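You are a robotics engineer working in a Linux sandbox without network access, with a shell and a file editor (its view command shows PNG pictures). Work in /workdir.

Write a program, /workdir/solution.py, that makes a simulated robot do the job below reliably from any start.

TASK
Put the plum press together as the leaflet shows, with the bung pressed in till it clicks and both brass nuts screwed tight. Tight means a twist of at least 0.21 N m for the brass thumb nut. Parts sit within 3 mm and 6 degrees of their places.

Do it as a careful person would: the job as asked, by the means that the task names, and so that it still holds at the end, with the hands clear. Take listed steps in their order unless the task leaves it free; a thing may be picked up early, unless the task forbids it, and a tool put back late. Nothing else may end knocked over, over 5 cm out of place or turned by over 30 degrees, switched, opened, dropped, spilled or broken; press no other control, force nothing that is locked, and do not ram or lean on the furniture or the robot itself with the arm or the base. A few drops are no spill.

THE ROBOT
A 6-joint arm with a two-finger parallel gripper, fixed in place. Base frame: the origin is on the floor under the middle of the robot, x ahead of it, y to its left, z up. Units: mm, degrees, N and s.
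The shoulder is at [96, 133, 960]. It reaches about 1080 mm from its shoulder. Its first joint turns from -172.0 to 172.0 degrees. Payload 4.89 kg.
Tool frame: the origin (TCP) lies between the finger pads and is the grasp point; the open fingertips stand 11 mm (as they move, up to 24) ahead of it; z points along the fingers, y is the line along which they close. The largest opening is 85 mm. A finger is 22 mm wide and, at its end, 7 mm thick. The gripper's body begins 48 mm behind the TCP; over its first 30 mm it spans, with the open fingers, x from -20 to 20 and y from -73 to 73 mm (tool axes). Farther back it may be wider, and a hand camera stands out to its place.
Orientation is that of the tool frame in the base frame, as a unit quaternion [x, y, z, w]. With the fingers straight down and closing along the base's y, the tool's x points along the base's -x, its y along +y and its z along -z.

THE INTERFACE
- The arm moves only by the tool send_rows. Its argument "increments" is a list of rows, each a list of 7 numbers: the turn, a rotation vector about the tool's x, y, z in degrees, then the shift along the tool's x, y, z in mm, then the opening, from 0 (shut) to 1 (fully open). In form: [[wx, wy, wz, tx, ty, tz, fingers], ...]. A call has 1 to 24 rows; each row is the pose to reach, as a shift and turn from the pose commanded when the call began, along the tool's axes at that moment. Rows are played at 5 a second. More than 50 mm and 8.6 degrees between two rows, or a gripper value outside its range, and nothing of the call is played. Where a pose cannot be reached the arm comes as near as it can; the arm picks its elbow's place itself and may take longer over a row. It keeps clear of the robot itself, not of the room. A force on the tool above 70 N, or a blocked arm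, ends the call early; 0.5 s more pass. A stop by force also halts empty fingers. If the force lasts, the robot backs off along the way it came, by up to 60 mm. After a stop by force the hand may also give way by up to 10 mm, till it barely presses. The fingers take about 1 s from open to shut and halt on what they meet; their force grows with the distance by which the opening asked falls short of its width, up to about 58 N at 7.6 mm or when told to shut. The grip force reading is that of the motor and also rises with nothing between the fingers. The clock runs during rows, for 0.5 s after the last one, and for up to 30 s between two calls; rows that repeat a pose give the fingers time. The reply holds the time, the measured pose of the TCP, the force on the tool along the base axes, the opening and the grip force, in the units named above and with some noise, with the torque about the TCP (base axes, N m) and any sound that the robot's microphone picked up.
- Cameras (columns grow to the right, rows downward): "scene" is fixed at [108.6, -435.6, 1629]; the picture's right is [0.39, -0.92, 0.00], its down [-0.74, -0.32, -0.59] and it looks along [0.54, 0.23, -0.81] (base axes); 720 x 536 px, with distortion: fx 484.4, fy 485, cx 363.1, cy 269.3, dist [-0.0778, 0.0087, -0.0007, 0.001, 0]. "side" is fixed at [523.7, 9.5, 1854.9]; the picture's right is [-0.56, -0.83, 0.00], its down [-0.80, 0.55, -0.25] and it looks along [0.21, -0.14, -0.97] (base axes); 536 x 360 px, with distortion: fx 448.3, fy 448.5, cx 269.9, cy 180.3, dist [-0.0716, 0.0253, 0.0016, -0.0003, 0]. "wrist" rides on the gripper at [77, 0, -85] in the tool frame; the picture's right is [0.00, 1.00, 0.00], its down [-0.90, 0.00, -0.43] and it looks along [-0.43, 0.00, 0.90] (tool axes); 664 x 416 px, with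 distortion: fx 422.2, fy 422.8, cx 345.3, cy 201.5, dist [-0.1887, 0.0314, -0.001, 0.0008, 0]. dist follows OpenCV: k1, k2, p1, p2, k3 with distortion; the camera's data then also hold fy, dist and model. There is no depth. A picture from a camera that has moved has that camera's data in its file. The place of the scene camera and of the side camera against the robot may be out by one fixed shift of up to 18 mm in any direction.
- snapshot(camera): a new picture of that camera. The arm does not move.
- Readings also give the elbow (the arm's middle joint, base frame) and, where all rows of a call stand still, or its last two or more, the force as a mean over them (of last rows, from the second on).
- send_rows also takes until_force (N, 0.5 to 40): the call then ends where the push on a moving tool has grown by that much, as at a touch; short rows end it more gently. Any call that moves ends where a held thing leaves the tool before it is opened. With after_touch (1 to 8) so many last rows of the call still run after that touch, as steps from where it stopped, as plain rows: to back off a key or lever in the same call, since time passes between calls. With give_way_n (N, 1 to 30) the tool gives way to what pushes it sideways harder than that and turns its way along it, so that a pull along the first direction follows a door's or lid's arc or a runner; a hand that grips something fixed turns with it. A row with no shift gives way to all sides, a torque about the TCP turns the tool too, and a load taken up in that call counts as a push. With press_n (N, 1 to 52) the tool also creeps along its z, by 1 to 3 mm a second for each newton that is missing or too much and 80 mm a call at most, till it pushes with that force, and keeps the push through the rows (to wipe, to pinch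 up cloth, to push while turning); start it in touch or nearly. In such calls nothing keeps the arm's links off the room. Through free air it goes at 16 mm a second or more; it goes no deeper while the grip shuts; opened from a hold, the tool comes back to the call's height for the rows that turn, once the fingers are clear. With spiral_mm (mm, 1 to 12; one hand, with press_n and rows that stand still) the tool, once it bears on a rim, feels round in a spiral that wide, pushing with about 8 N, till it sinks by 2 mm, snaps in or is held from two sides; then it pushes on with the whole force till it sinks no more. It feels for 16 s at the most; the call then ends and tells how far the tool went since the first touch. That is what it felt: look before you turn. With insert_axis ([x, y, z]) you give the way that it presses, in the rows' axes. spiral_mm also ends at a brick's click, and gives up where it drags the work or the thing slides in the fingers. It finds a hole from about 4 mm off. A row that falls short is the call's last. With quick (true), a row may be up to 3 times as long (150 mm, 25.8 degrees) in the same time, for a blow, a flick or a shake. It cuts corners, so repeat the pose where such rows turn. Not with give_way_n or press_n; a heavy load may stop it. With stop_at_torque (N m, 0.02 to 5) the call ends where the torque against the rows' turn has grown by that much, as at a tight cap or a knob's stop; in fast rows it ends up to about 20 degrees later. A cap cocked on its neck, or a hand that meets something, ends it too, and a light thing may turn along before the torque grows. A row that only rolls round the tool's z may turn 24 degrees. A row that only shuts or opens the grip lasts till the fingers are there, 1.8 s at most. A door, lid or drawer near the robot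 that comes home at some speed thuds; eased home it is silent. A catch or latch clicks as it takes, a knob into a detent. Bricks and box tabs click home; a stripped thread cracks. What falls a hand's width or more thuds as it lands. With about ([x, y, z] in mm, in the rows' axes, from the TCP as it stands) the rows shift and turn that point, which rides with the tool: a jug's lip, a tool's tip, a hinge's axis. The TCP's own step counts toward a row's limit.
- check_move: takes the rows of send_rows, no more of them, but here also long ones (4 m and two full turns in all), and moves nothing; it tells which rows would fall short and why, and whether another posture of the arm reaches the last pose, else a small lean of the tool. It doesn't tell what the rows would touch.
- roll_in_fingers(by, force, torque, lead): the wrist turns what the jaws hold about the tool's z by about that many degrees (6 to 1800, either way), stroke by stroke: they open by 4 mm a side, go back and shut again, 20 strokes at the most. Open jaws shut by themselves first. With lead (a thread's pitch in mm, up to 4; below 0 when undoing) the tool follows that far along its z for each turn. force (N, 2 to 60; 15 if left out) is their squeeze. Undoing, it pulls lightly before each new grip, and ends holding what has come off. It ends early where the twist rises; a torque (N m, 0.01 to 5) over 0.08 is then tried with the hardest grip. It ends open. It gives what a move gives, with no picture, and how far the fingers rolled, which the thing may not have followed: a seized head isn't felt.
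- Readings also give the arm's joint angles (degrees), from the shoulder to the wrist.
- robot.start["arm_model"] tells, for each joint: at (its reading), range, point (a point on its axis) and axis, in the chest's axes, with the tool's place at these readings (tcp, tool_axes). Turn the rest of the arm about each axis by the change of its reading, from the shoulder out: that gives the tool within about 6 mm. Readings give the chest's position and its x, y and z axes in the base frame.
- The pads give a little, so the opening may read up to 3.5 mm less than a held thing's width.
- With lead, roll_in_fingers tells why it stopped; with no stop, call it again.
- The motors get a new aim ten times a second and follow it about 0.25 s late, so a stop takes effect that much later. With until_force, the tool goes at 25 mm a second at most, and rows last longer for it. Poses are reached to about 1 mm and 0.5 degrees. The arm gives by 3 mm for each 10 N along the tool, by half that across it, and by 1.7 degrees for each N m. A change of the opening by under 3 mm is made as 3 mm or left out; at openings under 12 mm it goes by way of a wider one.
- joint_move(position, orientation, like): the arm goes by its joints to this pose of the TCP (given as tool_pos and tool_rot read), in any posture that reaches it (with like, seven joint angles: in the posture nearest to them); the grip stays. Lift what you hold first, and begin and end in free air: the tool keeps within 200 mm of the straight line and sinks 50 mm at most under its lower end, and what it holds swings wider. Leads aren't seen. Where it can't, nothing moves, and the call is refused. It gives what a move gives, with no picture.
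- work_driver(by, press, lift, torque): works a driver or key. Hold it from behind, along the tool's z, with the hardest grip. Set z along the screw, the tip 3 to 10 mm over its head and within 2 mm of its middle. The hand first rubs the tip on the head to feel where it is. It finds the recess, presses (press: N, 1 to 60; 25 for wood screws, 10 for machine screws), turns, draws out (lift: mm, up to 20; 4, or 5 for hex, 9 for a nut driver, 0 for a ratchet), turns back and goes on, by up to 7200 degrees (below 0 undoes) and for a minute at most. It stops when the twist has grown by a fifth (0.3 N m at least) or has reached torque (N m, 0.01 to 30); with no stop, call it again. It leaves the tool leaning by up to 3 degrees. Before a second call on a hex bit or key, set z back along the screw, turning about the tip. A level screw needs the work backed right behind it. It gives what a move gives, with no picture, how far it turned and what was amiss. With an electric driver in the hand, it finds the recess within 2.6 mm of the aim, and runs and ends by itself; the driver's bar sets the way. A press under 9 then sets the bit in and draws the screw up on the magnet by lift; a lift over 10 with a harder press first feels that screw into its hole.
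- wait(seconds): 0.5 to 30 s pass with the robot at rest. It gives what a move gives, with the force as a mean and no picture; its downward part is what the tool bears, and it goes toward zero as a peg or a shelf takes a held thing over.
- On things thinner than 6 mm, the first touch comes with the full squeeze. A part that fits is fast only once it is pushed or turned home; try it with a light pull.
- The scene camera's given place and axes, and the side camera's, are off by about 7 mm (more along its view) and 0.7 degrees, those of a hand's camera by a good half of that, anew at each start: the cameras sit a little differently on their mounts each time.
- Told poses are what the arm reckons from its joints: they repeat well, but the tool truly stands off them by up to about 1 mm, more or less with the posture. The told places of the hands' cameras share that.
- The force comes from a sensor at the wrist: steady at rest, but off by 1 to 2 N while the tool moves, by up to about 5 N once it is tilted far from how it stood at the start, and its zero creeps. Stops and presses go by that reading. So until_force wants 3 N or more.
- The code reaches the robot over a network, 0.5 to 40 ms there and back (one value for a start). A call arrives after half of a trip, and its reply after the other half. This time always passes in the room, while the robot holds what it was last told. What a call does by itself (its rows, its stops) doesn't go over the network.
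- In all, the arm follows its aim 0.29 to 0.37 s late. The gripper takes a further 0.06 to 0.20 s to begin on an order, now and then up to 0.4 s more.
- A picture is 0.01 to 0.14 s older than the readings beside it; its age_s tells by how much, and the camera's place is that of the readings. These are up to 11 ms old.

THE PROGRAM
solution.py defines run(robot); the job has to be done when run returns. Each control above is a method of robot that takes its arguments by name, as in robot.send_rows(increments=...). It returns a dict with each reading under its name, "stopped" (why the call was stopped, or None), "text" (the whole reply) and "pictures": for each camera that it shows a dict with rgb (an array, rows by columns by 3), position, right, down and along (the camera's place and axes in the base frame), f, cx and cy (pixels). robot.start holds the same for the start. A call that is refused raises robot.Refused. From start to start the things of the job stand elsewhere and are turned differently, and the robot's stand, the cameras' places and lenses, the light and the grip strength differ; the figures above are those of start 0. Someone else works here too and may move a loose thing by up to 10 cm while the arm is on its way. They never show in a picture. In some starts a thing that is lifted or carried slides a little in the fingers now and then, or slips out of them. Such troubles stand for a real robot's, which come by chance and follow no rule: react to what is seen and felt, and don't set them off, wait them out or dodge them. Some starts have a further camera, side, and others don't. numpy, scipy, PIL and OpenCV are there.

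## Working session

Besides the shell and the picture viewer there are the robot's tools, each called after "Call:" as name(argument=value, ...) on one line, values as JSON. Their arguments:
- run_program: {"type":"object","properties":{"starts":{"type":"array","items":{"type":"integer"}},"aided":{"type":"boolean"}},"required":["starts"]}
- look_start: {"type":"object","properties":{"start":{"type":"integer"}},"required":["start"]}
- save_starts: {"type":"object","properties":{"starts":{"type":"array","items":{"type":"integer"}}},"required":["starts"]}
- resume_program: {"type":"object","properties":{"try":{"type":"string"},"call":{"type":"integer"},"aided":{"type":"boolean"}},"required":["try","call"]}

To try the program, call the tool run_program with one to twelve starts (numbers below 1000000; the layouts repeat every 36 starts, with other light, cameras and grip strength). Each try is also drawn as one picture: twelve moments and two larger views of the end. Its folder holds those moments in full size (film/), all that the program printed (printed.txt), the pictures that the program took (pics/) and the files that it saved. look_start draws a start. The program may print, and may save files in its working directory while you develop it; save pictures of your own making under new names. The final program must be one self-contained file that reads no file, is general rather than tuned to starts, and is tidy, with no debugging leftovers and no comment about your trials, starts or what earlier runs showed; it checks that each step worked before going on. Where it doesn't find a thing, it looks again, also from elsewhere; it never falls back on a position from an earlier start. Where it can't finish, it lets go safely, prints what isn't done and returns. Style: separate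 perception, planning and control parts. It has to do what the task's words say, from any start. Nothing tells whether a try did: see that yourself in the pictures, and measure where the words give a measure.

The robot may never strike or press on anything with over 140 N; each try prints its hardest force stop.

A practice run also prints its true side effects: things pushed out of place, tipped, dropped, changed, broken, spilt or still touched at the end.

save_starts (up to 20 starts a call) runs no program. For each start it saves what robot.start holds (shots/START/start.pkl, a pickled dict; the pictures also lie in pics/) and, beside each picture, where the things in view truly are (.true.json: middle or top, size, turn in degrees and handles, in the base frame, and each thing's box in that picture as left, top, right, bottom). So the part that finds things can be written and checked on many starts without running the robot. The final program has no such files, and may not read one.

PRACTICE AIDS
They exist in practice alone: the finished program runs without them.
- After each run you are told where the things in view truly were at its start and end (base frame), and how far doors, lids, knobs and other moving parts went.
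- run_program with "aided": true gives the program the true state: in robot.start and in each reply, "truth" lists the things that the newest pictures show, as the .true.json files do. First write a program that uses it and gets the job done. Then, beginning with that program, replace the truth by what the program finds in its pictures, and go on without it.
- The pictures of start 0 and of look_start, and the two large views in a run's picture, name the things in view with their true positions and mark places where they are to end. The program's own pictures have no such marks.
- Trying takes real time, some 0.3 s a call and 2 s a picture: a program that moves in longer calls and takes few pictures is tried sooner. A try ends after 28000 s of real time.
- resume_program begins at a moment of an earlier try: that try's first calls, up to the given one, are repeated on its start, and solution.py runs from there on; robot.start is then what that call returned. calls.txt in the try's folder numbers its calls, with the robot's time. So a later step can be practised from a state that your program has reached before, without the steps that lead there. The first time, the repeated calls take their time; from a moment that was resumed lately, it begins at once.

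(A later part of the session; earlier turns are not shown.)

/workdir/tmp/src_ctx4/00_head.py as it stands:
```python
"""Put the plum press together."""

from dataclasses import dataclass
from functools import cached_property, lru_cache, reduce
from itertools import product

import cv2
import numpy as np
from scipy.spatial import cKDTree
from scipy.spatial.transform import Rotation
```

```bash
cd /workdir; cat src/00_head.py src/10_geometry.py src/20_models.py
```

```text
"""Put the plum press together."""

from contextlib import suppress
from dataclasses import dataclass
from functools import cached_property, lru_cache, reduce
from itertools import product

import cv2
import numpy as np
from scipy.spatial import cKDTree
from scipy.spatial.transform import Rotation


class Setback(Exception):
    """A step did not go as it should; it may be tried again."""

# ======================================================================
# Geometry: rigid poses (4x4 matrices, mm) and polygon shapes
# ======================================================================

EX, EY, UP = np.eye(3)


def unit(v):
    v = np.asarray(v, float)
    return v / np.maximum(np.linalg.norm(v, axis=-1, keepdims=True), 1e-12)


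def heading(degrees):
    return np.array([np.cos(np.radians(degrees)), np.sin(np.radians(degrees)), 0.0])


def bearing(v):
    return float(np.degrees(np.arctan2(v[1], v[0])))


def wrap(degrees, period=360.0):
    return (degrees + period / 2) % period - period / 2


def steps(start, end, longest):
    """Even steps from start (left out) to end."""
    return np.linspace(start, end, int(abs(end - start) / longest) + 2)[1:]


def angle_between(a, b):
    return float(np.degrees(np.arccos(np.clip(unit(a) @ unit(b), -1, 1))))


def pose(position=(0, 0, 0), rotation=None):
    T = np.eye(4)
    T[:3, 3] = position
    if rotation is not None:
        T[:3, :3] = rotation
    return T


def shift(x=0.0, y=0.0, z=0.0):
    return pose((x, y, z))


def turn(axis, degrees):
    return pose(rotation=Rotation.from_rotvec(unit(axis) * np.radians(degrees)).as_matrix())


def frame(position, z, x):
    """The pose with this z axis whose x axis is as near to x as can be."""
    z = unit(z)
    y = unit(np.cross(z, x))
    return pose(position, np.column_stack([np.cross(y, z), y, z]))


def upright(position, yaw=0.0):
    return frame(position, UP, heading(yaw))


def twist(step):
    """The pose of a step [shift in mm, rotation vector in degrees]."""
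    return pose(step[:3], Rotation.from_rotvec(np.radians(step[3:])).as_matrix())


def untwist(T):
    return np.concatenate([T[:3, 3], np.degrees(Rotation.from_matrix(T[:3, :3]).as_rotvec())])


def inverse(T):
    return pose(-T[:3, :3].T @ T[:3, 3], T[:3, :3].T)


def apply(T, points):
    return np.asarray(points, float) @ T[:3, :3].T + T[:3, 3]


def apply_each(poses, point):
    return poses[..., :3, :3] @ point + poses[..., :3, 3]


def moved(T, offset):
    return pose(offset) @ T


def raised(T, height):
    return moved(T, UP * height)


def between(A, B, share):
    """The pose that lies this share of the straight way from A to B."""
    return A @ twist(untwist(inverse(A) @ B) * share)


def gap(A, B):
    """Distance (mm) and angle (degrees) between two poses."""
    step = untwist(inverse(A) @ B)
    return float(np.linalg.norm(step[:3])), float(np.linalg.norm(step[3:]))


def tilt_of(T):
    return angle_between(T[:3, 2], UP)


def yaw_of(T):
    return bearing(T[:3, 0])


class Shape:
    """Triangles, for hiding and touching, and edges, for matching with pictures.

    An edge is its two ends and the normals of the two faces that meet there.
    """

    def __init__(self, triangles, edges):
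        self.triangles = np.asarray(triangles, float).reshape(-1, 3, 3)
        self.edges = np.asarray(edges, float).reshape(-1, 4, 3)

    def __add__(self, other):
        return Shape(np.concatenate([self.triangles, other.triangles]),
                     np.concatenate([self.edges, other.edges]))

    def at(self, T):
        edges = self.edges @ T[:3, :3].T
        edges[:, :2] += T[:3, 3]
        return Shape(apply(T, self.triangles), edges)

    def unmarked(self):
        return Shape(self.triangles, [])

    @cached_property
    def cloud(self):
        """Points all over the surface, about 2 mm apart."""
        points = []
        for a, b, c in self.triangles:
            n, m = (int(np.linalg.norm(side) / 2.0) + 2 for side in (b - a, c - a))
            u, v = np.meshgrid(np.linspace(0, 1, n), np.linspace(0, 1, m))
            inside = u + v <= 1.0001
            points.append(a + u[inside, None] * (b - a) + v[inside, None] * (c - a))
        return thinned(np.concatenate(points), 1.5)

    @cached_property
    def sketch(self):
        """Points all over the surface, about 6 mm apart."""
        return thinned(self.cloud, 6.0)

    @cached_property
    def middle(self):
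        corners = self.triangles.reshape(-1, 3)
        return (corners.min(axis=0) + corners.max(axis=0)) / 2

    @cached_property
    def radius(self):
        return float(np.linalg.norm(self.triangles - self.middle, axis=2).max())

    @cached_property
    def feet(self):
        """A few points of the surface, the outermost among them, for laying the shape on the ground."""
        directions = np.stack(np.meshgrid(*[[-2, -1, 0, 1, 2]] * 3), -1).reshape(-1, 3) + 0.01
        corners = self.triangles.reshape(-1, 3)
        return np.concatenate([np.unique(corners[np.argmax(corners @ directions.T, axis=0)], axis=0),
                               thinned(self.cloud, self.radius / 2.5)])


def thinned(points, spacing):
    return points[np.unique(np.round(points / spacing), axis=0, return_index=True)[1]]


def join(shapes):
    return reduce(Shape.__add__, shapes)


def disc(centre, radius, step):
    """The points of a square grid within a circle."""
    line = np.arange(-(radius // step), radius // step + 1) * step
    grid = np.stack(np.meshgrid(line, line), -1).reshape(-1, 2)
    return grid[np.linalg.norm(grid, axis=1) <= radius] + np.asarray(centre)[:2]


def circle(radius, sides):
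    a = np.arange(sides) * 2 * np.pi / sides
    return radius * np.column_stack([np.cos(a), np.sin(a)])


def polygon(across_flats, corners, sides):
    """A regular polygon with a flat toward +x, given by `sides` points at even angles."""
    a = np.arange(sides) * 360.0 / sides
    return circle(1.0, sides) * (across_flats / 2 / np.cos(np.radians(wrap(a, 360.0 / corners))))[:, None]


def rectangle(length, width, corner=0.0):
    signs = np.array([[1, 1], [-1, 1], [-1, -1], [1, -1]])
    if not corner:
        return signs * [length / 2, width / 2]
    return np.array([s * [length / 2 - corner, width / 2 - corner] + corner * heading(90 * k + a)[:2]
                     for k, s in enumerate(signs) for a in (0, 30, 60, 90)])


def loft(sections):
    """The surface through (outline, z) sections that run from below, round the outside, to the top."""
    rings = np.array([np.column_stack([outline, np.full(len(outline), z)]) for outline, z in sections])
    a, b = rings[:-1], np.roll(rings[:-1], -1, axis=1)
    d, c = rings[1:], np.roll(rings[1:], -1, axis=1)
    normal = unit(np.cross(c - a, d - b))
    triangles = np.concatenate([np.stack([b, c, a], 2), np.stack([d, a, c], 2)]).reshape(-1, 3, 3)
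    area = np.linalg.norm(np.cross(triangles[:, 1] - triangles[:, 0], triangles[:, 2] - triangles[:, 0]), axis=1)
    level = np.stack([a, b, np.roll(normal, 1, axis=0), normal], 2)
    level = level if np.allclose(rings[0], rings[-1]) else level[1:]
    rising = np.stack([a, d, np.roll(normal, 1, axis=1), normal], 2)
    edges = np.concatenate([level.reshape(-1, 4, 3), rising.reshape(-1, 4, 3)])
    bent = np.sum(edges[:, 2] * edges[:, 3], axis=1) < 0.99999
    return Shape(triangles[area > 1e-6], edges[bent & (np.linalg.norm(edges[:, 1] - edges[:, 0], axis=1) > 1e-6)])


def lathe(profile, sides=32):
    return loft([(circle(r, sides), z) for r, z in profile])


def rod(radius, z0, z1, sides=24):
    return lathe([(0, z0), (radius, z0), (radius, z1), (0, z1)], sides)


def prism(outline, z0, z1):
    middle = np.zeros_like(outline) + np.mean(outline, axis=0)
    return loft([(middle, z0), (outline, z0), (outline, z1), (middle, z1)])


def box(length, width, z0, z1, corner=0.0):
    return prism(rectangle(length, width, corner), z0, z1)


def opening(outline, z):
    """The rim of a hole in a level face: edges without a surface."""
    a = np.column_stack([outline, np.full(len(outline), z)])
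    up = np.tile(UP, (len(a), 1))
    return Shape([], np.stack([a, np.roll(a, -1, axis=0), up, 0 * up], 1))
# ======================================================================
# The kit and the gripper: sizes and shapes, each in its own frame with z up as assembled
# ======================================================================

SLOT_COUNT, SLOT_RADIUS, SLOT_TOP, SLOT_FLOOR = 10, 47.0, 32.0, 18.5
SPOUT_HOLE = np.array([0.0, -98.0, 27.6])
POST_SPAN, POST_SHOULDER, POST_TOP = 90.0, 137.0, 166.0
STAVE_LENGTH = 85.0
BUNG_PROUD = 8.5
NUT_HOME, NUT_PROUD, NUT_PITCH = POST_SHOULDER + 21.5, 8.2, 1.25
TABLE, BOARD_TOP = 740.0, 16.0


def slot_pose(k):
    """Where the foot of stave k stands in the pan's frame."""
    return turn(UP, 360.0 * k / SLOT_COUNT) @ shift(0, SLOT_RADIUS, SLOT_FLOOR)


def make_pan():
    dish = lathe([(0, 2), (75.9, 2), (75.9, 30), (75.5, 30.9), (74.7, 31.2), (70.9, 31.2), (70.9, 8), (0, 8)], 60)
    ring = lathe([(57, 8), (57, SLOT_TOP), (38.4, SLOT_TOP), (38.4, 18.6), (0, 18.6)], 48)
    slots = join(opening(rectangle(22.4, 8.45), SLOT_TOP - SLOT_FLOOR).at(slot_pose(k)) for k in range(SLOT_COUNT))
    spout = (prism(np.array([[-12.8, -111.8], [12.8, -111.8], [20, -72], [-20, -72]]), 0, SPOUT_HOLE[2])
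             + opening(circle(5.65, 20), 0).at(pose(SPOUT_HOLE)))
    post = lathe([(6.9, 29), (6.9, POST_SHOULDER), (3.9, POST_SHOULDER), (3.9, POST_TOP - 1.2), (2.9, POST_TOP),
                  (0, POST_TOP)], 16).at(shift(POST_SPAN))
    side = post + box(33, 29.4, 1, 29.2).at(shift(88.5))
    return dish + ring + slots + spout + side + side.at(turn(UP, 180))


def make_stave():
    section = rectangle(22.05, 8.1, 1.3)
    return loft([(0 * section, 0), (section * [0.93, 0.8], 0), (section, 0.8), (section, STAVE_LENGTH - 0.8),
                 (section * [0.93, 0.8], STAVE_LENGTH), (0 * section, STAVE_LENGTH)])


def make_yoke():
    holes = join(opening(circle(4.4, 20), 13.5).at(shift(side * POST_SPAN)) for side in (-1, 1))
    screw = lathe([(11.4, 13.5), (11.4, 23), (5.7, 23), (5.7, 58), (7.9, 58), (7.9, 62), (0, 62)], 20)
    return box(209.7, 23.6, 0.3, 13.5, 6) + holes + screw + rod(5.7, -26, 0.3, 16) + box(7.8, 7.8, 62, 77.7)


def make_handle():
    socket, rim = polygon(8.6, 4, 24), circle(11.95, 24)
    hub = loft([(socket, -7.8), (rim, -7.8), (rim, 7.8), (socket, 7.8), (socket, -7.8)])
    arm = lathe([(3.85, 11), (3.85, 30.2), (5.7, 30.2), (7.6, 32), (7.6, 65.4), (5.7, 67.2), (0, 67.2)], 16)
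    return hub + arm.at(turn(EY, 90)) + arm.at(turn(EY, -90))


def make_nut():
    bore, head, collar = circle(4.0, 24), circle(14.05, 24), circle(9, 24)
    return loft([(bore, -8), (collar, -8), (collar, -3), (head, -3), (head, 8), (bore, 8), (bore, -8)])


PAN, STAVE, YOKE, HANDLE, NUT = make_pan(), make_stave(), make_yoke(), make_handle(), make_nut()
HOOP = lathe([(56.3, 0), (59, 0), (59, 17), (43.25, 17), (43.25, 14), (53, 14), (56.3, 0)], 60)
PISTON = lathe([(0, 0), (35.4, 0), (37.2, 1.8), (37.2, 12.3), (35.4, 14.1), (16.1, 14.1), (11, 24), (11, 80.5),
                (9.4, 82), (0, 82)], 36)
BUNG = lathe([(0, -10), (3.4, -10), (4.0, -9.6), (5.3, -6), (5.3, -0.3), (5.6, 0), (8.8, 0), (9.1, 0.3), (9.1, 2.9),
              (8.8, 3.2), (8.0, 3.2), (7.7, 3.5), (7.7, 18.4), (6.5, 19.6), (0, 19.6)], 24)

RACK_SLOTS = [shift(x, y, 4) for y in (-100, -50, 0, 50, 100) for x in (95, 40)]
RACK = box(270, 270, 0, BOARD_TOP, 8)
TRAY_HOLE, TRAY_YOKE = shift(75, -70, BOARD_TOP), shift(0, 70, 46)
TRAY = (box(240, 210, 0, BOARD_TOP, 8) + opening(circle(6.2, 20), 0).at(TRAY_HOLE)
        + join(box(16, 48, BOARD_TOP, 46).at(shift(x, 70)) for x in (-75, 75))
        + join(rod(3.2, BOARD_TOP, 26, 12).at(shift(*spot)) for spot in ((0, -5), (-85, -70), (-25, -70))))
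LEAFLET = box(428, 300, -3, 0).at(turn(EX, 55) @ shift(0, 150))


@dataclass(frozen=True, eq=False)
class Kind:
    """A sort of thing: how it looks, and how it may lie.

    period is the turn about its z that brings it onto itself, 0 for a round thing. rests are the (pitch, roll)
    it is usually found at, falls those it may have after a fall. score is what a fit must reach to be believed.
    depth is how far it sinks into its place, proud how far above that it may come to bear.
    """
    name: str
    shape: Shape
    tint: str
    period: float
    score: float
    rests: tuple = ((0, 0),)
    falls: tuple = ()
    depth: float = 0.0
    proud: float = 2.5


def attitudes(pitches, rolls=(0,)):
    return tuple((pitch, roll) for pitch in pitches for roll in rolls)


Pan = Kind("pan", PAN, "red", 360, 0.22)
Rack = Kind("rack", RACK, "walnut", 90, 0.22)
Tray = Kind("tray", TRAY, "walnut", 180, 0.22)
Leaflet = Kind("leaflet", LEAFLET, "paper", 360, 0.22)
Bung = Kind("bung", BUNG, "black", 0, 0.27, attitudes(range(0, 181, 20)), depth=9, proud=11)
Stave = Kind("stave", STAVE, "beech", 180, 0.25,
             falls=attitudes(range(0, 91, 10), (90,)) + attitudes(range(10, 91, 10)), depth=14)
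Hoop = Kind("hoop", HOOP, "steel", 0, 0.25, attitudes((0, 8, 15)), attitudes((22, 30, 40, 165, 180)), depth=14)
Piston = Kind("piston", PISTON, "beech", 0, 0.25, attitudes((0, 9, 18, 27)), attitudes((36, 45, 90, 100, 110)), depth=88)
Yoke = Kind("yoke", YOKE, "red", 180, 0.25, falls=attitudes((-14, 0, 14), range(0, 121, 20)), depth=29)
Handle = Kind("handle", HANDLE, "black", 180, 0.25, attitudes((0, 8), (0, 90)), attitudes((15, 25), (0, 90)), depth=16)
Nut = Kind("nut", NUT, "brass", 0, 0.3, attitudes(range(0, 181, 22)), depth=8)

PLACES = {Bung: [pose(SPOUT_HOLE) @ shift(z=1)],
          Stave: [slot_pose(k) for k in range(SLOT_COUNT)],
          Hoop: [shift(z=SLOT_FLOOR + STAVE_LENGTH - 14)],
          Piston: [shift(z=SLOT_FLOOR)],
          Yoke: [shift(z=POST_SHOULDER)],
          Nut: [shift(side * POST_SPAN, 0, NUT_HOME + NUT_PROUD) for side in (-1, 1)],
          Handle: [shift(z=POST_SHOULDER + 69.8)]}
BOARD_LOADS = {Rack: [(Stave, T) for T in RACK_SLOTS], Tray: [(Yoke, TRAY_YOKE)]}
HOLDERS = {Bung: [(Tray, TRAY_HOLE)], Stave: [(Rack, T) for T in RACK_SLOTS], Yoke: [(Tray, TRAY_YOKE)]}
LOOSE_PARTS = {Rack: [Hoop, Piston], Tray: [Handle, Nut, Nut, Bung]}

MAX_OPENING = 85.0
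CAMERA_MOUNT = frame([77, 0, -85], [-0.431, 0, 0.9023], EY)


def finger_reach(width):
    """How far the fingertips stand ahead of the TCP: they swing on links as they close."""
    return np.sqrt(57.5 ** 2 - (width / 2 - 5.7) ** 2) - 32.7


def gripper_boxes(width):
    """The hand as boxes (low corner, high corner) in the tool frame: six for the fingertips, six for their links."""
    tip, half = finger_reach(width), width / 2
    knuckle = 62 + 11 * width / MAX_OPENING
    finger = [((-11, half, tip - 38), (11, half + 7.2, tip)),
              ((-8, half, tip - 30), (8, half + 13.5, tip - 8)),
              ((-11, half, tip - 40), (11, half + 17, tip - 30)),
              ((-20, min(half, 10), -78), (20, half + 18, tip - 38)),
              ((-14, half, -78), (14, half + 33, tip - 42)),
              ((-14, half, -78), (14, (half + 33 + knuckle) / 2, tip - 54)),
              ((-20, 0, -95), (20, knuckle, -48))]
    both = [part for low, high in finger
            for part in ((low, high), ((low[0], -high[1], low[2]), (high[0], -low[1], high[2])))]
    body = [((-38, -42, -150), (38, 42, -78)), ((-45, -45, -300), (45, 45, -150)),
            ((30, -24, -125), (100, 24, -72)), ((-61, -22, -132), (-30, 22, -84))]
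    return np.array(both + body, float)


def box_corners(boxes):
    return boxes[:, np.indices((2, 2, 2)).reshape(3, 8).T, np.arange(3)]
```

```bash
cd /workdir; cat src/30_vision.py
```

```text
# ======================================================================
# Perception: pictures, and fitting a shape's edges to them
# ======================================================================


GRADIENT_UNIT = np.float32(1e-4)


class View:
    """One picture with its lens and the pose of its camera (x right, y down, z along)."""

    def __init__(self, picture, camera=None):
        self.rgb = np.ascontiguousarray(picture["rgb"])
        self.told = pose(picture["position"], Rotation.from_matrix(
            np.column_stack([picture["right"], picture["down"], picture["along"]])).as_matrix())
        self.camera = self.told if camera is None else camera
        self.focal = np.array([picture["f"], picture.get("fy", picture["f"])])
        self.centre = np.array([picture["cx"], picture["cy"]])
        self.dist = np.array(picture.get("dist", np.zeros(5)), float)
        self.size = np.array(self.rgb.shape[1::-1])
        self.tool, self.spread = None, {}
        self.hidden = np.zeros(self.rgb.shape[:2], np.uint8)

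    def ride(self, tool, mount, width):
        """Take this as the wrist camera's picture, with the fingers in it."""
        self.tool, self.camera = tool, tool @ mount
        for low, high in gripper_boxes(width)[:12]:
            corners = np.stack(np.meshgrid(*np.linspace(low, high, 3).T), -1).reshape(-1, 3)
            outline = cv2.convexHull(np.round(self.project(apply(tool, corners))).astype(np.int32))
            cv2.fillConvexPoly(self.hidden, outline, 1)
        self.hidden = cv2.dilate(self.hidden, np.ones((5, 5), np.uint8))

    def hide(self, shape):
        """Leave out the pixels that this shape takes up."""
        for triangle in np.round(self.project(shape.triangles)).astype(np.int32):
            cv2.fillConvexPoly(self.hidden, triangle, 1)

    @property
    def eye(self):
        return self.camera[:3, 3]

    def project(self, points):
        local = (np.asarray(points, float) - self.eye) @ self.camera[:3, :3]
        x, y = np.moveaxis(np.clip(local[..., :2] / np.maximum(local[..., 2:], 1.0), -1.3, 1.3), -1, 0)
        k1, k2, p1, p2, k3 = self.dist
        r2 = x * x + y * y
        radial = 1 + r2 * (k1 + r2 * (k2 + r2 * k3))
        return self.centre + self.focal * np.stack([x * radial + 2 * p1 * x * y + p2 * (r2 + 2 * x * x),
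                                                    y * radial + p1 * (r2 + 2 * y * y) + 2 * p2 * x * y], -1)

    def rays(self, pixels):
        matrix = np.array([[self.focal[0], 0, self.centre[0]], [0, self.focal[1], self.centre[1]], [0, 0, 1]])
        flat = cv2.undistortPoints(np.asarray(pixels, float).reshape(-1, 1, 2), matrix, self.dist)[:, 0]
        return unit(np.column_stack([flat, np.ones(len(flat))])) @ self.camera[:3, :3].T

    def on_level(self, pixels, z):
        rays = self.rays(pixels)
        return self.eye + rays * ((z - self.eye[2]) / np.minimum(rays[:, 2], -1e-3))[:, None]

    def shows(self, pixels, margin=3):
        """Which pixels lie in the picture and clear of the robot's own fingers."""
        inside = np.all((pixels > margin) & (pixels < self.size - 1 - margin), axis=-1)
        column, row = np.moveaxis(np.clip(pixels, 0, self.size - 1).astype(int), -1, 0)
        return inside & (self.hidden[row, column] == 0)

    @cached_property
    def gradients(self):
        """Column and row gradients of brightness and of two colour contrasts, even in light and shade."""
        tone = np.log(self.rgb.astype(np.float32) + 40.0)
        light = cv2.GaussianBlur(tone.mean(axis=2), (0, 0), 0.7)
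        colour = cv2.GaussianBlur(np.dstack([tone[..., 0] - tone[..., 1], tone[..., 1] - tone[..., 2]]), (0, 0), 1.0)
        planes = np.dstack([light, 1.2 * colour])
        return [(cv2.Scharr(planes, cv2.CV_32F, dx, dy) / (32 * GRADIENT_UNIT)).astype(np.int16) for dx, dy in ((1, 0), (0, 1))]

    @cached_property
    def grain(self):
        """The size of a gradient that is mere noise."""
        return float(np.percentile(np.linalg.norm(self.gradients[0][::3, ::3], axis=2), 40)) * GRADIENT_UNIT + 0.001

    @cached_property
    def edge_maps(self):
        """For each of eight directions, how strong an edge runs by each pixel."""
        gx, gy = (g * GRADIENT_UNIT for g in self.gradients)
        maps = []
        for c, s, _ in np.float32([heading(22.5 * k) for k in range(8)]):
            across, along = np.linalg.norm(gx * c + gy * s, axis=2), np.linalg.norm(gx * s - gy * c, axis=2)
            clear = np.maximum(across - 1.5 * along - self.grain, 0)
            maps.append(np.round(127 * clear / (clear + 4 * self.grain + 0.03)))
        return np.array(maps, np.uint8)

    def spread_edges(self, tolerance):
        """The edge maps, smeared over this many pixels and with even clutter taken out."""
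        if tolerance not in self.spread:
            patch = cv2.getStructuringElement(cv2.MORPH_ELLIPSE, (2 * tolerance - 1,) * 2)
            near = [cv2.GaussianBlur(cv2.dilate(m, patch), (0, 0), tolerance / 2) for m in self.edge_maps]
            self.spread = {tolerance: np.array([m - 0.5 * cv2.blur(m, (8 * tolerance,) * 2) for m in near], np.int8)}
        return self.spread[tolerance]

    @cached_property
    def tints(self):
        """Loose masks of the kit's colours."""
        tone = np.log(cv2.GaussianBlur(self.rgb, (0, 0), 1.0).astype(np.float32) + 8.0)
        rosy, warm, light = tone[..., 0] - tone[..., 1], tone[..., 1] - tone[..., 2], tone.mean(axis=2)
        light = light - np.percentile(light[self.hidden == 0], 70)
        around = cv2.medianBlur(np.ascontiguousarray(self.rgb[..., 0]), 101)
        glare = (self.rgb[..., 1] > 245) & (around < 235)
        return {"red": (rosy > 0.6) & (warm < 0.6 * rosy),
                "brass": (warm > 0.62) & (rosy < 0.5 * warm + 0.05) | glare,
                "beech": (rosy > 0.2) & (rosy < 0.7) & (warm > 0.3) & (warm < 1.1),
                "black": (tone[..., 0] < np.log(around + 8.0) - 0.3) & (rosy + warm < 0.55),
                "walnut": (light < -0.1) & (rosy > 0.05) & (rosy < 0.5) & (warm > 0.1),
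                "paper": (light > -0.6) & (np.abs(rosy) < 0.25) & (np.abs(warm) < 0.25),
                "steel": np.ones(light.shape, bool)}

    def tinted(self, tint, points, radius=0):
        """For each point: 1 if the picture has that colour there or within radius pixels, 0 if not, nan if unseen."""
        mask = cv2.dilate(self.tints[tint].astype(np.uint8), np.ones((2 * radius + 1,) * 2, np.uint8))
        pixels = self.project(points)
        column, row = np.clip(np.round(pixels), 0, self.size - 1).astype(int).T
        return np.where(self.shows(pixels), mask[row, column], np.nan)


def sample(image, pixels):
    pixels = np.asarray(pixels, np.float32)
    return cv2.remap(image, pixels[..., 0], pixels[..., 1], cv2.INTER_LINEAR, borderMode=cv2.BORDER_REPLICATE)


def blocked(points, eye, triangles):
    """Which points have one of the triangles between them and the eye."""
    if not len(triangles) or not len(points):
        return np.zeros(len(points), bool)
    a, b, c = np.moveaxis(triangles - eye, 1, 0)
    volume = np.sum(a * np.cross(b, c), axis=1)
    front = volume < -1e-6
    a, b, c, volume = a[front], b[front], c[front], volume[front, None]
    sides = np.float32([(np.cross(p, q) / volume).T for p, q in ((b, c), (c, a), (a, b))])
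    hits = []
    for rays in np.array_split(np.float32(points - eye), len(points) // 200 + 1):
        u, v, w = rays @ sides
        hits.append(np.any((u >= 0) & (v >= 0) & (w >= 0) & (u + v + w > 1.004), axis=1))
    return np.concatenate(hits)


def outline(shape, eye, spacing):
    """Points on the shape's edges as seen from the eye, this angle apart, with their directions and outsides."""
    a, b, n1, n2 = np.moveaxis(shape.edges, 1, 0)
    toward = unit(eye - (a + b) / 2)
    f1, f2 = np.sum(n1 * toward, axis=1), np.sum(n2 * toward, axis=1)
    crease = (np.sum(n1 * n2, axis=1) < 0.5) & (np.maximum(f1, f2) > 0.05)
    index = np.flatnonzero(crease | (f1 * f2 < 0))
    lengths = np.linalg.norm(unit(a[index] - eye) - unit(b[index] - eye), axis=1)
    ends = np.concatenate([[0], np.cumsum(lengths)])
    marks = np.arange(spacing / 2, ends[-1], spacing)
    which = np.searchsorted(ends, marks) - 1
    share, index = (marks - ends[which]) / lengths[which], index[which]
    points = a[index] + share[:, None] * (b - a)[index]
    lifted = points + 0.3 * unit(n1 + n2)[index]
    keep = ~blocked(lifted, eye, shape.triangles)
    return points[keep], unit(b - a)[index[keep]], lifted[keep]


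def visible_edges(shape, T, view, cover=None, spacing=3.0):
    """Points (in the shape's frame) on the edges that the view should show, with their directions."""
    points, directions, lifted = outline(shape, apply(inverse(T), view.eye), spacing / view.focal[0])
    keep = view.shows(view.project(apply(T, points)))
    if cover is not None:
        keep[keep] = ~blocked(apply(T, lifted[keep]), view.eye, cover.triangles)
    return points[keep], directions[keep]


def edge_frames(view, points, directions):
    """Pixels of edge points (base frame), and the edges' normals in the picture."""
    pixels = view.project(points)
    along = unit(view.project(points + 0.1 * directions) - pixels)
    return pixels, np.stack([-along[..., 1], along[..., 0]], -1)


def edge_profiles(view, pixels, normals, offsets):
    """How strongly an edge of the right direction shows at these offsets along the normals."""
    along = np.stack([normals[:, 1], -normals[:, 0]], -1)
    spots = pixels[:, None] + offsets[None, :, None] * normals[:, None]
    gx, gy = (sum(sample(g, spots + k * along[:, None]) * GRADIENT_UNIT for k in (-1.2, 0, 1.2)) / 3 for g in view.gradients)
    nx, ny = normals[:, 0, None, None], normals[:, 1, None, None]
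    return np.linalg.norm(gx * nx + gy * ny, axis=2), np.linalg.norm(gx * ny - gy * nx, axis=2)


def find_edges(view, pixels, normals, reach):
    """For each point, the offset (pixels) to the likeliest edge within reach, and a weight from 0 to 1."""
    step = 0.5 if reach < 6 else 1.0
    offsets = np.arange(-np.ceil(reach + 1), np.ceil(reach + 1) + 0.01, step)
    across, along = edge_profiles(view, pixels, normals, offsets)
    inner = across[:, 1:-1]
    clear = np.maximum(inner - 1.5 * along[:, 1:-1] - view.grain, 0)
    weight = clear / (clear + 4 * view.grain + 0.01) * ((inner >= across[:, :-2]) & (inner > across[:, 2:]))
    best = np.argmax(weight * np.exp(-1.0 * (offsets[1:-1] / reach) ** 2), axis=1)
    rows = np.arange(len(best))
    low, top, high = (across[rows, best + k] for k in range(3))
    fine = 0.5 * (low - high) / np.minimum(low - 2 * top + high, -1e-9)
    return offsets[best + 1] + step * np.clip(fine, -0.5, 0.5), weight[rows, best]


@dataclass
class Match:
    """Model edge points, how their pixels move with them, and how far off the picture's edges lie."""
    points: np.ndarray
    slopes: np.ndarray
    offsets: np.ndarray
    weights: np.ndarray

    def levers(self, T):
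        """How the pixels move with a twist of the points in the frame T."""
        slopes = self.slopes @ T[:3, :3]
        return np.hstack([slopes, np.radians(np.cross(apply(inverse(T), self.points), slopes))])


def match_edges(points, directions, T, view, reach):
    points, directions = apply(T, points), directions @ T[:3, :3].T
    if not len(points):
        return Match(points, points, np.zeros(0), np.zeros(0))
    pixels, normals = edge_frames(view, points, directions)
    slopes = np.column_stack([np.sum((view.project(points + 0.1 * axis) - pixels) * normals, axis=1) / 0.1
                              for axis in np.eye(3)])
    return Match(points, slopes, *find_edges(view, pixels, normals, reach))


def robust_step(levers, offsets, weights, reach, slack, so_far):
    """The step that brings most points onto their edges. slack is each unknown's spread; 0 holds it."""
    stiffness = 1.0 / np.maximum(slack, 1e-5) ** 2
    step = np.zeros(len(stiffness))
    for scale in (0.7, 0.5, 0.35, 0.3, 0.3):
        w = weights / (1 + ((offsets - levers @ step) / (scale * reach)) ** 2) ** 2
        step = np.linalg.solve(levers.T @ (levers * w[:, None]) + np.diag(stiffness),
                               levers.T @ (w * offsets) - stiffness * so_far)
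    return step


@dataclass
class Fit:
    pose: np.ndarray
    score: float
    count: int

    @property
    def merit(self):
        return self.score * self.count / (self.count + 60)


def fit(shape, guess, views, slack, cover=None, reaches=(8, 5, 3, 2, 1.5), spacing=3.0):
    """Move the shape from the guess till its edges lie on those of the pictures.

    slack is how far it may be off along (mm) and about (degrees) its own axes. The score is the share
    of its visible edges that the pictures confirm.
    """
    T, so_far, slack = guess, np.zeros(6), np.asarray(slack, float)
    edges, edges_at, score, count = None, None, 0.0, 0
    for reach in reaches if views else ():
        if edges is None or max(gap(T, edges_at)) > 1.5:
            edges, edges_at = [visible_edges(shape, T, view, cover, spacing) for view in views], T
        matches = [match_edges(*seen, T, view, reach) for seen, view in zip(edges, views)]
        levers = np.concatenate([m.levers(T) for m in matches])
        offsets, weights = (np.concatenate([getattr(m, name) for m in matches]) for name in ("offsets", "weights"))
        count = len(offsets)
        if count < 8:
            return Fit(T, 0.0, count)
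        step = robust_step(levers, offsets, weights, reach, slack, so_far)
        T, so_far = T @ twist(step), so_far + step
        score = float(np.mean(weights * np.exp(-(1.5 * (offsets - levers @ step) / reach) ** 2)))
    return Fit(T, score, count)


def refit(shape, T, views, about, slack, cover=None, reaches=(9, 6, 4, 2.5)):
    """A fit whose slack is given along and about the axes of another frame."""
    local = inverse(about) @ T
    found = fit(shape.at(local), about, views, slack, cover, reaches)
    return Fit(found.pose @ local, found.score, found.count)


def calibrate(shape, guess, views, mount, reaches):
    """Find the pose of a level thing and the wrist camera's mount together, from views all round."""
    T = guess
    slack = np.concatenate([[30, 30, 30, 0, 0, 10], [8, 8, 8, 1, 1, 1], np.full(3 * len(views), 0.05)])
    so_far = np.zeros(len(slack))
    for reach in reaches:
        levers, offsets, weights = [], [], []
        for k, view in enumerate(views):
            own = slice(12 + 3 * k, 15 + 3 * k)
            view.camera = moved(view.tool, so_far[own]) @ mount
            match = match_edges(*visible_edges(shape, T, view), T, view, reach)
            block = np.zeros((len(match.points), len(slack)))
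            block[:, :6], block[:, 6:12], block[:, own] = match.levers(T), -match.levers(view.camera), -match.slopes
            levers.append(block)
            offsets.append(match.offsets)
            weights.append(match.weights)
        levers, offsets, weights = map(np.concatenate, (levers, offsets, weights))
        step = robust_step(levers, offsets, weights, reach, slack, so_far)
        T, mount, so_far = T @ twist(step[:6]), mount @ twist(step[6:12]), so_far + step
    for view in views:
        view.camera = view.tool @ mount
    score = float(np.mean(weights * np.exp(-(offsets - levers @ step) ** 2)))
    return Fit(T, score, len(offsets)), mount


def colour_match(shape, tint, T, views, cover):
    """How well the patch of a colour agrees with the shape's silhouette, from 0 to 1."""
    middle, triangles = apply(T, shape.middle), apply(T, shape.triangles)
    grid = disc((0, 0), 1.4 * shape.radius, shape.radius / 7)
    both, either = 0.0, 20.0
    for view in views:
        points = apply(frame(middle, middle - view.eye, view.camera[:3, 0]), np.column_stack([grid, np.zeros(len(grid))]))
        coloured = view.tinted(tint, points)
        seen = np.isfinite(coloured) & ~blocked(points, view.eye, cover.triangles if cover else ())
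        inside = blocked(2 * points[seen] - view.eye, view.eye, triangles)
        both += np.sum(inside & (coloured[seen] > 0))
        either += np.sum(inside | (coloured[seen] > 0))
    return both / either


@lru_cache(maxsize=None)
def sparse_outline(shape, direction):
    """A few dozen edge points of the shape as seen from this rounded direction."""
    points, directions, _ = outline(shape, shape.middle + 420 * unit(direction), shape.radius / 12000)
    chosen = np.unique(np.linspace(0, len(points) - 1, 56).astype(int))
    return points[chosen], directions[chosen]


def edge_support(shape, rotation, places, views, tolerance):
    """How well the pictures' edges fit the shape, turned so, at each of these nearby places."""
    total, count = np.zeros(len(places)), np.full(len(places), 25.0)
    T = pose(places.mean(axis=0), rotation)
    for view in views:
        toward = unit(apply(inverse(T), view.eye) - shape.middle)
        points, directions = (p @ rotation.T for p in sparse_outline(shape, tuple(np.round(toward * 6))))
        normals = edge_frames(view, points + T[:3, 3], directions)[1]
        bins = np.round(np.degrees(np.arctan2(normals[:, 1], normals[:, 0])) / 22.5).astype(int) % 8
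        pixels = view.project(places[:, None] + points)
        column, row = np.moveaxis(np.clip(np.round(pixels), 0, view.size - 1).astype(int), -1, 0)
        shown = view.shows(pixels)
        total += np.sum(view.spread_edges(tolerance)[bins, row, column] * shown, axis=1)
        count += shown.sum(axis=1)
    return total / count


def search(shape, spots, rotations, views, ground, tolerance, keep):
    """The likeliest poses of the shape, lying on the ground with its middle over one of the spots."""
    found = []
    tiles = np.unique(np.floor(spots / 110), axis=0, return_inverse=True)[1].ravel()
    for tile in np.unique(tiles):
        middles = spots[tiles == tile]
        near = [view for view in views if view.shows(view.project([*middles.mean(axis=0), ground(middles[0])]), -120)]
        for rotation in rotations:
            origins = middles - (rotation @ shape.middle)[:2]
            feet = shape.feet @ rotation.T
            places = np.column_stack([origins, np.max(ground(origins[:, None] + feet[:, :2]) - feet[:, 2], axis=1)])
            scores = edge_support(shape, rotation, places, near, tolerance)
            found += [(scores[k], pose(places[k], rotation)) for k in np.argsort(-scores)[:3]]
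    best = []
    for _, T in sorted(found, key=lambda item: -item[0])[:40 * keep]:
        alike = [B for B in best if np.linalg.norm(apply(B, shape.middle) - apply(T, shape.middle)) < 12]
        if len(alike) < 4 and all(gap(B, T)[1] > 20 for B in alike):
            best.append(T)
    return best[:keep]
```

```bash
cd /workdir; cat src/40_scene.py src/50_reach.py src/55_room.py
```

```text
# ======================================================================
# Perception: the things on the table
# ======================================================================


@dataclass(eq=False)
class Thing:
    kind: Kind
    pose: np.ndarray
    fitted: bool = False

    @property
    def middle(self):
        return apply(self.pose, self.kind.shape.middle)

    @property
    def marks(self):
        return apply(self.pose, self.kind.shape.feet)


def rotations(kind, lies, step):
    """The kind's rotations at these attitudes, so close that its points move by about step mm between them."""
    found = []
    for pitch, roll in lies:
        R = turn(EY, pitch) @ turn(EX, roll)
        span = kind.period if pitch == roll == 0 else 360
        arm = kind.shape.radius * (1 if kind.period else np.sin(np.radians(pitch)))
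        count = max(1, int(np.radians(span) * arm / step))
        found += [(turn(UP, span * k / count) @ R)[:3, :3] for k in range(count)]
    return found


def agree(kind, A, B):
    """Whether two poses of a part are as good as the same."""
    distance, angle = gap(A @ pose(kind.shape.middle), B @ pose(kind.shape.middle))
    return distance < 2.2 and (angle if kind.period else angle_between(A[:3, 2], B[:3, 2])) < 4.5


def levelled(kind, T):
    """The same pose of a round thing, with its y axis level."""
    return T if kind.period or not 2 < tilt_of(T) < 178 else frame(T[:3, 3], T[:3, 2], -UP)


class Scene:
    """All that has been found, and the ground that it stands on."""

    def __init__(self):
        self.things = []

    @property
    def pan(self):
        return self.all(Pan)[0]

    def all(self, *kinds):
        return [thing for thing in self.things if thing.kind in kinds]

    def add(self, kind, T):
        self.things.append(Thing(kind, levelled(kind, T)))
        return self.things[-1]

    def assembly(self):
        """The pan with what is fitted to it, in the pan's frame."""
        parts = [thing.kind.shape.at(inverse(self.pan.pose) @ thing.pose) for thing in self.things if thing.fitted]
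        return join([PAN] + parts)

    def move_pan(self, T):
        motion, self.pan.pose = T @ inverse(self.pan.pose), T
        for thing in self.things:
            if thing.fitted:
                thing.pose = motion @ thing.pose

    def check_pan(self, views, guess, reaches=(9, 6, 4, 2.5)):
        others = [thing.kind.shape.at(thing.pose) for thing in self.things if not thing.fitted and thing.kind is not Pan]
        return fit(self.assembly(), guess, views, (3, 3, 0, 0, 0, 2), join(others) if others else None, reaches, 4.0)

    def level(self, xy, inset=0.0):
        """The height of the table or the board at these points."""
        height = np.full(np.shape(xy)[:-1], TABLE)
        for board in self.all(Rack, Tray):
            local = (xy - board.pose[:2, 3]) @ board.pose[:2, :2]
            half = board.kind.shape.triangles.max(axis=(0, 1))[:2]
            height[np.all(np.abs(local) < half - inset, axis=-1)] = TABLE + BOARD_TOP
        return height

    def ground(self, xy):
        """The same, with the pan as something that a part may lie on."""
        height = self.level(xy)
        for pan, (radius, top) in product(self.all(Pan), ((70, SLOT_TOP), (36, SLOT_FLOOR))):
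            height[np.linalg.norm(xy - pan.pose[:2, 3], axis=-1) < radius] = TABLE + top
        return height

    def sockets(self, kind):
        """The poses in which a part of the kind is held by a board."""
        return [board.pose @ T for holder, T in HOLDERS.get(kind, ()) for board in self.all(holder)]

    def is_sunk(self, kind, T):
        """Whether the pose lies deeper in the table or a board than a part can."""
        feet = apply(T, kind.shape.feet)
        socketed = any(np.linalg.norm((S[:3, 3] - apply(T, kind.shape.middle))[:2]) < 20 for S in self.sockets(kind))
        return np.max((TABLE if socketed else self.level(feet[:, :2], 4.0)) - feet[:, 2]) > 2.5

    def cover(self, place, radius, but=None):
        """The shapes round a place that may hide what is there."""
        near = [thing.kind.shape.at(raised(thing.pose, -1.2)) for thing in self.things if thing is not but
                and np.linalg.norm((thing.middle - place)[:2]) < radius + thing.kind.shape.radius + 120]
        return join(near) if near else None

    def is_taken(self, kind, T):
        """Whether something else has been found in that very place."""
        points = apply(T, kind.shape.sketch)
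        near = [apply(thing.pose, thing.kind.shape.cloud) for thing in self.things
                if np.linalg.norm(thing.middle - points.mean(axis=0)) < thing.kind.shape.radius + kind.shape.radius]
        near = np.concatenate([np.zeros((1, 3)), *near])
        near = near[near[:, 2] > self.level(near[:, :2]) + 2]
        return len(near) > 0 and np.mean(cKDTree(near, balanced_tree=False).query(points)[0] < 3) > 0.45

    def candidates(self, kind, views, spots, step, lies, guesses=(), keep=12):
        """Fits of the kind round the guesses and those of the spots that have its colour, the best first."""
        if not views:
            return []
        shape = kind.shape
        marks = np.column_stack([spots, self.ground(spots) + min(shape.middle[2], 20) + 8])
        scale = np.mean([view.focal[0] / np.linalg.norm(view.eye - marks.mean(axis=0)) for view in views])
        shown = np.array([view.tinted(kind.tint, marks, int(scale * min(0.5 * shape.radius, 25))) for view in views])
        spots = spots[np.nansum(shown, axis=0) > 0.45 * np.isfinite(shown).sum(axis=0)]
        tolerance = int(max(3, round(0.62 * step * scale)))
        starts = search(shape, spots, rotations(kind, lies, 1.3 * step), views, self.ground, tolerance, keep)
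        slack = (10, 10, 0, 0, 0, 10) if len(lies) == 1 else (5, 5, 5, 15, 15, 15 if kind.period else 0)
        reaches = (2.5 * tolerance, 1.6 * tolerance, tolerance, 3, 2, max(1.5, scale))
        fits = []
        for T in [*guesses, *starts]:
            cover = self.cover(T[:3, 3], shape.radius)
            found = fit(shape, T, views, slack, cover, reaches, 3 + shape.radius / 80)
            if kind in (Nut, Bung):
                found.score *= 0.3 + colour_match(shape, kind.tint, found.pose, views, cover)
            if kind in PLACES and self.is_sunk(kind, found.pose):
                found.score *= 0.75
            fits.append(found)
        return sorted(fits, key=lambda found: -found.merit)

    def loaded_board(self, kind, views):
        """The best fit of a board, with what it carries, beside the pan."""
        spots = disc(self.pan.middle, 430, 13)
        for thing in self.all(Pan, Rack, Tray):
            spots = spots[np.linalg.norm(spots - thing.pose[:2, 3], axis=1) > (170 if thing.kind is Pan else 220)]
        shape = join([kind.shape] + [part.shape.at(T) for part, T in BOARD_LOADS[kind]])
        return max((fit(shape, found.pose @ turn(UP, yaw), views, (5, 5, 0, 0, 0, 3), reaches=(5, 3, 2, 1.5), spacing=5)
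                    for found in self.candidates(kind, views, spots, 13, kind.rests)[:8]
                    for yaw in range(0, 360, kind.period)), key=lambda found: found.merit, default=Fit(None, 0, 0))

    def check(self, thing, views, slack=(2, 2, 0.2, 0.3, 0.3, 3), cover=None):
        """A fit of a known thing that may have slid a little."""
        covers = [shape for shape in (self.cover(thing.middle, thing.kind.shape.radius, thing), cover) if shape]
        return refit(thing.kind.shape, thing.pose, views, pose(thing.middle), slack, join(covers) if covers else None)


def held_pose(kind, in_tool, width, view, cover):
    """A fit of a part between the fingers, in the tool frame: it may have slid on the pads, or swung between them."""
    pads = view.tool @ shift(z=finger_reach(width) - 8)
    T = inverse(pads) @ view.tool @ in_tool
    fits = []
    for swing, slide in [(0, 0), (0, 4), (0, 9), *((sign * angle, 0) for angle in (4, 9, 15, 23, 33) for sign in (-1, 1))]:
        start = pads @ turn(EY, swing) @ shift(z=slide) @ T
        fits.append(refit(kind.shape, start, [view], pads, (0.8, 0.3, 0.8, 0.8, 1.2, 1.2), cover, (14, 9, 6, 4, 3)))
    best = max(fits, key=lambda found: found.merit * (1.35 if found is fits[0] else 1))
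    return Fit(inverse(view.tool) @ best.pose, best.score, best.count)
# ======================================================================
# Planning: what the arm can reach
# ======================================================================

SHOULDER = np.array([60.0, 0.0, 960.0])
UPPER_ARM, FOREARM, WRIST_OFFSET, WRIST_LINK, HAND_LENGTH = 425.0, 392.0, 134.0, 100.0, 242.0
MAX_STRETCH, MAX_ROLL = 813.0, 168.0


def dot(a, b):
    return np.sum(a * b, axis=-1)


def wrist_of(position, z):
    """The wrist's middle, the direction of its link, and the normal of the arm's plane."""
    wrist = position - HAND_LENGTH * z
    out = (wrist - SHOULDER) * [1, 1, 0]
    aside = np.minimum(1.0, WRIST_OFFSET / np.linalg.norm(out, axis=-1, keepdims=True))
    left = np.sqrt(1 - aside ** 2) * np.cross(UP, unit(out)) + aside * unit(out)
    return wrist, unit(np.cross(left, z)), left


def posture(T):
    """How far upper arm and forearm stretch for these tool poses, and how far the hand is rolled."""
    x, y, z, position = np.moveaxis(T[..., :3, :], -1, 0)
    wrist, link, left = wrist_of(position, z)
    stretch = np.linalg.norm(wrist + WRIST_LINK * link - WRIST_OFFSET * left - SHOULDER, axis=-1)
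    return stretch, np.degrees(np.arctan2(-dot(link, y), dot(link, x)))


def reachable(T):
    stretch, roll = posture(T)
    return (stretch > 260) & (stretch < MAX_STRETCH) & (np.abs(roll) < MAX_ROLL)


def effort(T):
    """A cost for leaning, stretching and rolling the hand; infinite out of reach."""
    stretch, roll = posture(T)
    lean = np.degrees(np.arccos(np.clip(-T[..., 2, 2], -1, 1)))
    cost = (lean / 32) ** 2 + (np.maximum(stretch - 780, 0) / 22) ** 2 + (roll / 200) ** 2
    return np.where((stretch > 260) & (stretch < MAX_STRETCH) & (np.abs(roll) < MAX_ROLL - 6) & (lean < 68), cost, np.inf)


def within_reach(T):
    """The pose, drawn in toward the shoulder as far as it takes to reach it."""
    inward = unit((SHOULDER - T[:3, 3]) * [1, 1, 0])
    return next((P for P in (moved(T, inward * d) for d in range(0, 300, 10)) if posture(P)[0] < MAX_STRETCH - 5), T)


def rolled(position, z, roll):
    return frame(position, z, wrist_of(np.asarray(position, float), unit(z))[1]) @ turn(UP, roll)


def leg(A, B, step=45.0, swing=8.0):
    """Poses from A to B, the hand rolling the way that its joint allows."""
    roll_a, roll_b = posture(A)[1], posture(B)[1]

    def at(share):
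        return rolled(A[:3, 3] + share * (B - A)[:3, 3], A[:3, 2] + share * (B - A)[:3, 2],
                      roll_a + share * (roll_b - roll_a))

    distance, angle = gap(A, B)
    if angle < 15:
        count = max(1, int(np.ceil(max(distance / step, angle / swing))))
        return [between(A, B, k / count) for k in range(1, count + 1)]
    fine = [at(share) for share in np.linspace(0, 1, 13)]
    count = int(np.ceil(max(distance / step, 12.3 * max(gap(a, b)[1] for a, b in zip(fine, fine[1:])) / swing)))
    return [at(k / count) for k in range(1, count)] + [B]


def pointing_down(position, yaw):
    return frame(position, -UP, heading(yaw))


def looking_at(target, yaw, pitch, distance):
    """The tool pose from which the wrist camera looks at the target along this bearing, pitch below the level."""
    along = heading(yaw) * np.cos(np.radians(pitch)) - UP * np.sin(np.radians(pitch))
    return frame(np.asarray(target, float) - distance * along, along, heading(yaw + 90)) @ inverse(CAMERA_MOUNT)
# ======================================================================
# Planning: keeping clear of things
# ======================================================================

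LINK_RADIUS = 52.0
ROUTE_CLEARANCE = 20.0


def box_distance(points, boxes):
    """The least distance of the points from the boxes, up to 30."""
    points = points[np.all((points > boxes[:, 0].min(axis=0) - 30) & (points < boxes[:, 1].max(axis=0) + 30), axis=1)]
    outside = np.maximum(np.maximum(boxes[:, 0] - points[:, None], points[:, None] - boxes[:, 1]), 0)
    return float(np.sqrt(np.min(dot(outside, outside), initial=900)))


def wrist_links(T):
    """The middles of balls that cover the arm's last links."""
    wrist, link, left = wrist_of(T[:3, 3], T[:3, 2])
    return np.array([wrist + WRIST_LINK * along * link - WRIST_OFFSET * across * left
                     for along, across in ((0, 0), (0.5, 0), (1, 0), (1, 0.5), (1, 1))])


class Room:
    """The table with some things on it, as obstacles."""

    def __init__(self, things):
        self.things = list(things)
        self.coarse = self.tree([apply(thing.pose, thing.kind.shape.sketch) for thing in self.things])

    @staticmethod
    def tree(clouds):
        points = np.concatenate([[[0, 0, TABLE + 2]], *clouds])
        return cKDTree(points[points[:, 2] > TABLE + 1], balanced_tree=False)

    @cached_property
    def fine(self):
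        return self.tree([apply(thing.pose, thing.kind.shape.cloud) for thing in self.things if thing.kind is not Leaflet])

    def clearance(self, T, width, load=None):
        """How far the hand, the wrist and the load (points in the tool frame) keep from everything."""
        boxes, links = gripper_boxes(width), wrist_links(T)
        least = min(box_distance(apply(inverse(T), self.coarse.data), boxes) - 2,
                    apply(T, box_corners(boxes))[..., 2].min() - TABLE,
                    min(self.coarse.query(links)[0].min(), links[:, 2].min() - TABLE) - LINK_RADIUS)
        if load is not None:
            points = apply(T, load)
            least = min(least, self.coarse.query(points, distance_upper_bound=30)[0].min() - 2, points[:, 2].min() - TABLE)
        return least

    def leeway(self, T, width):
        """The same for the hand at work: exact for the fingertips, with a margin for the rest."""
        boxes, links = gripper_boxes(width), wrist_links(T)
        heights = apply(T, box_corners(boxes))[..., 2] - TABLE
        near = self.fine.data[self.fine.query_ball_point(apply(T, [0, 0, 5]), width / 2 + 36)]
        return min(box_distance(apply(inverse(T), near), boxes[:6]), heights[:6].min(), heights[6:].min() - 3,
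                   box_distance(apply(inverse(T), self.coarse.data), boxes[6:]) - 3,
                   min(self.coarse.query(links)[0].min(), links[:, 2].min() - TABLE) - LINK_RADIUS - 3)

    def is_free(self, A, B, width, load, need):
        poses = leg(A, B, 18.0)
        return reachable(np.array(poses)).all() and all(self.clearance(T, width, load) > need for T in poses)

    def route(self, A, B, width, load=None):
        """Waypoints from A to B: straight, or up, across and down. None if there is no way."""
        if self.is_free(A, B, width, load, ROUTE_CLEARANCE):
            return [B]
        out_of_a, into_b = (min(self.clearance(T, width, load) - 3, 6) for T in (A, B))
        for height in np.arange(max(A[2, 3], B[2, 3]), TABLE + 450, 25):
            over_a, over_b = (within_reach(raised(T, height - T[2, 3])) for T in (A, B))
            if (self.is_free(over_a, over_b, width, load, ROUTE_CLEARANCE)
                    and self.is_free(A, over_a, width, load, out_of_a) and self.is_free(over_b, B, width, load, into_b)):
                return [over_a, over_b, B]
        return None

    def rise_over(self, points):
        """How far these points must rise to be above all that stands round them."""
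        tops = self.coarse.data[cKDTree(points[:, :2]).query(self.coarse.data[:, :2], distance_upper_bound=25)[0] < 25, 2]
        return float(np.max(tops, initial=TABLE) - points[:, 2].min())


def viewpoints(scene, marks, distance, count, start, but=None, seen_from=()):
    """Tool poses from which the wrist camera sees the marks well, from different sides, none far from the last."""
    target, room = marks.mean(axis=0), Room(scene.things)
    cover = scene.cover(target, 20, but)
    poses = np.array([looking_at(target, yaw, pitch, distance) for yaw in range(0, 360, 20) for pitch in (86, 72, 58, 44, 32)])
    poses = np.array([T for T in poses[np.isfinite(effort(poses))] if room.clearance(T, MAX_OPENING) > ROUTE_CLEARANCE + 5])
    if not len(poses):
        return []
    eyes = apply_each(poses, CAMERA_MOUNT[:3, 3])
    hidden = [np.mean(blocked(marks, eye, cover.triangles)) if cover else 0.0 for eye in eyes]
    costs, sights = 0.6 * effort(poses) + 4 * np.array(hidden), unit(eyes - target)
    chosen, earlier = [], [unit(eye - target) for eye in seen_from]
    for _ in range(count):
        sameness = sum(3 * np.exp((sights @ sight - 1) / 0.13) for sight in earlier)
        travel = np.abs(posture(poses)[1] - posture((chosen or [start])[-1])[1]) / 200
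        best = int(np.argmin(costs + sameness + travel))
        chosen.append(poses[best])
        earlier.append(sights[best])
    return chosen
```

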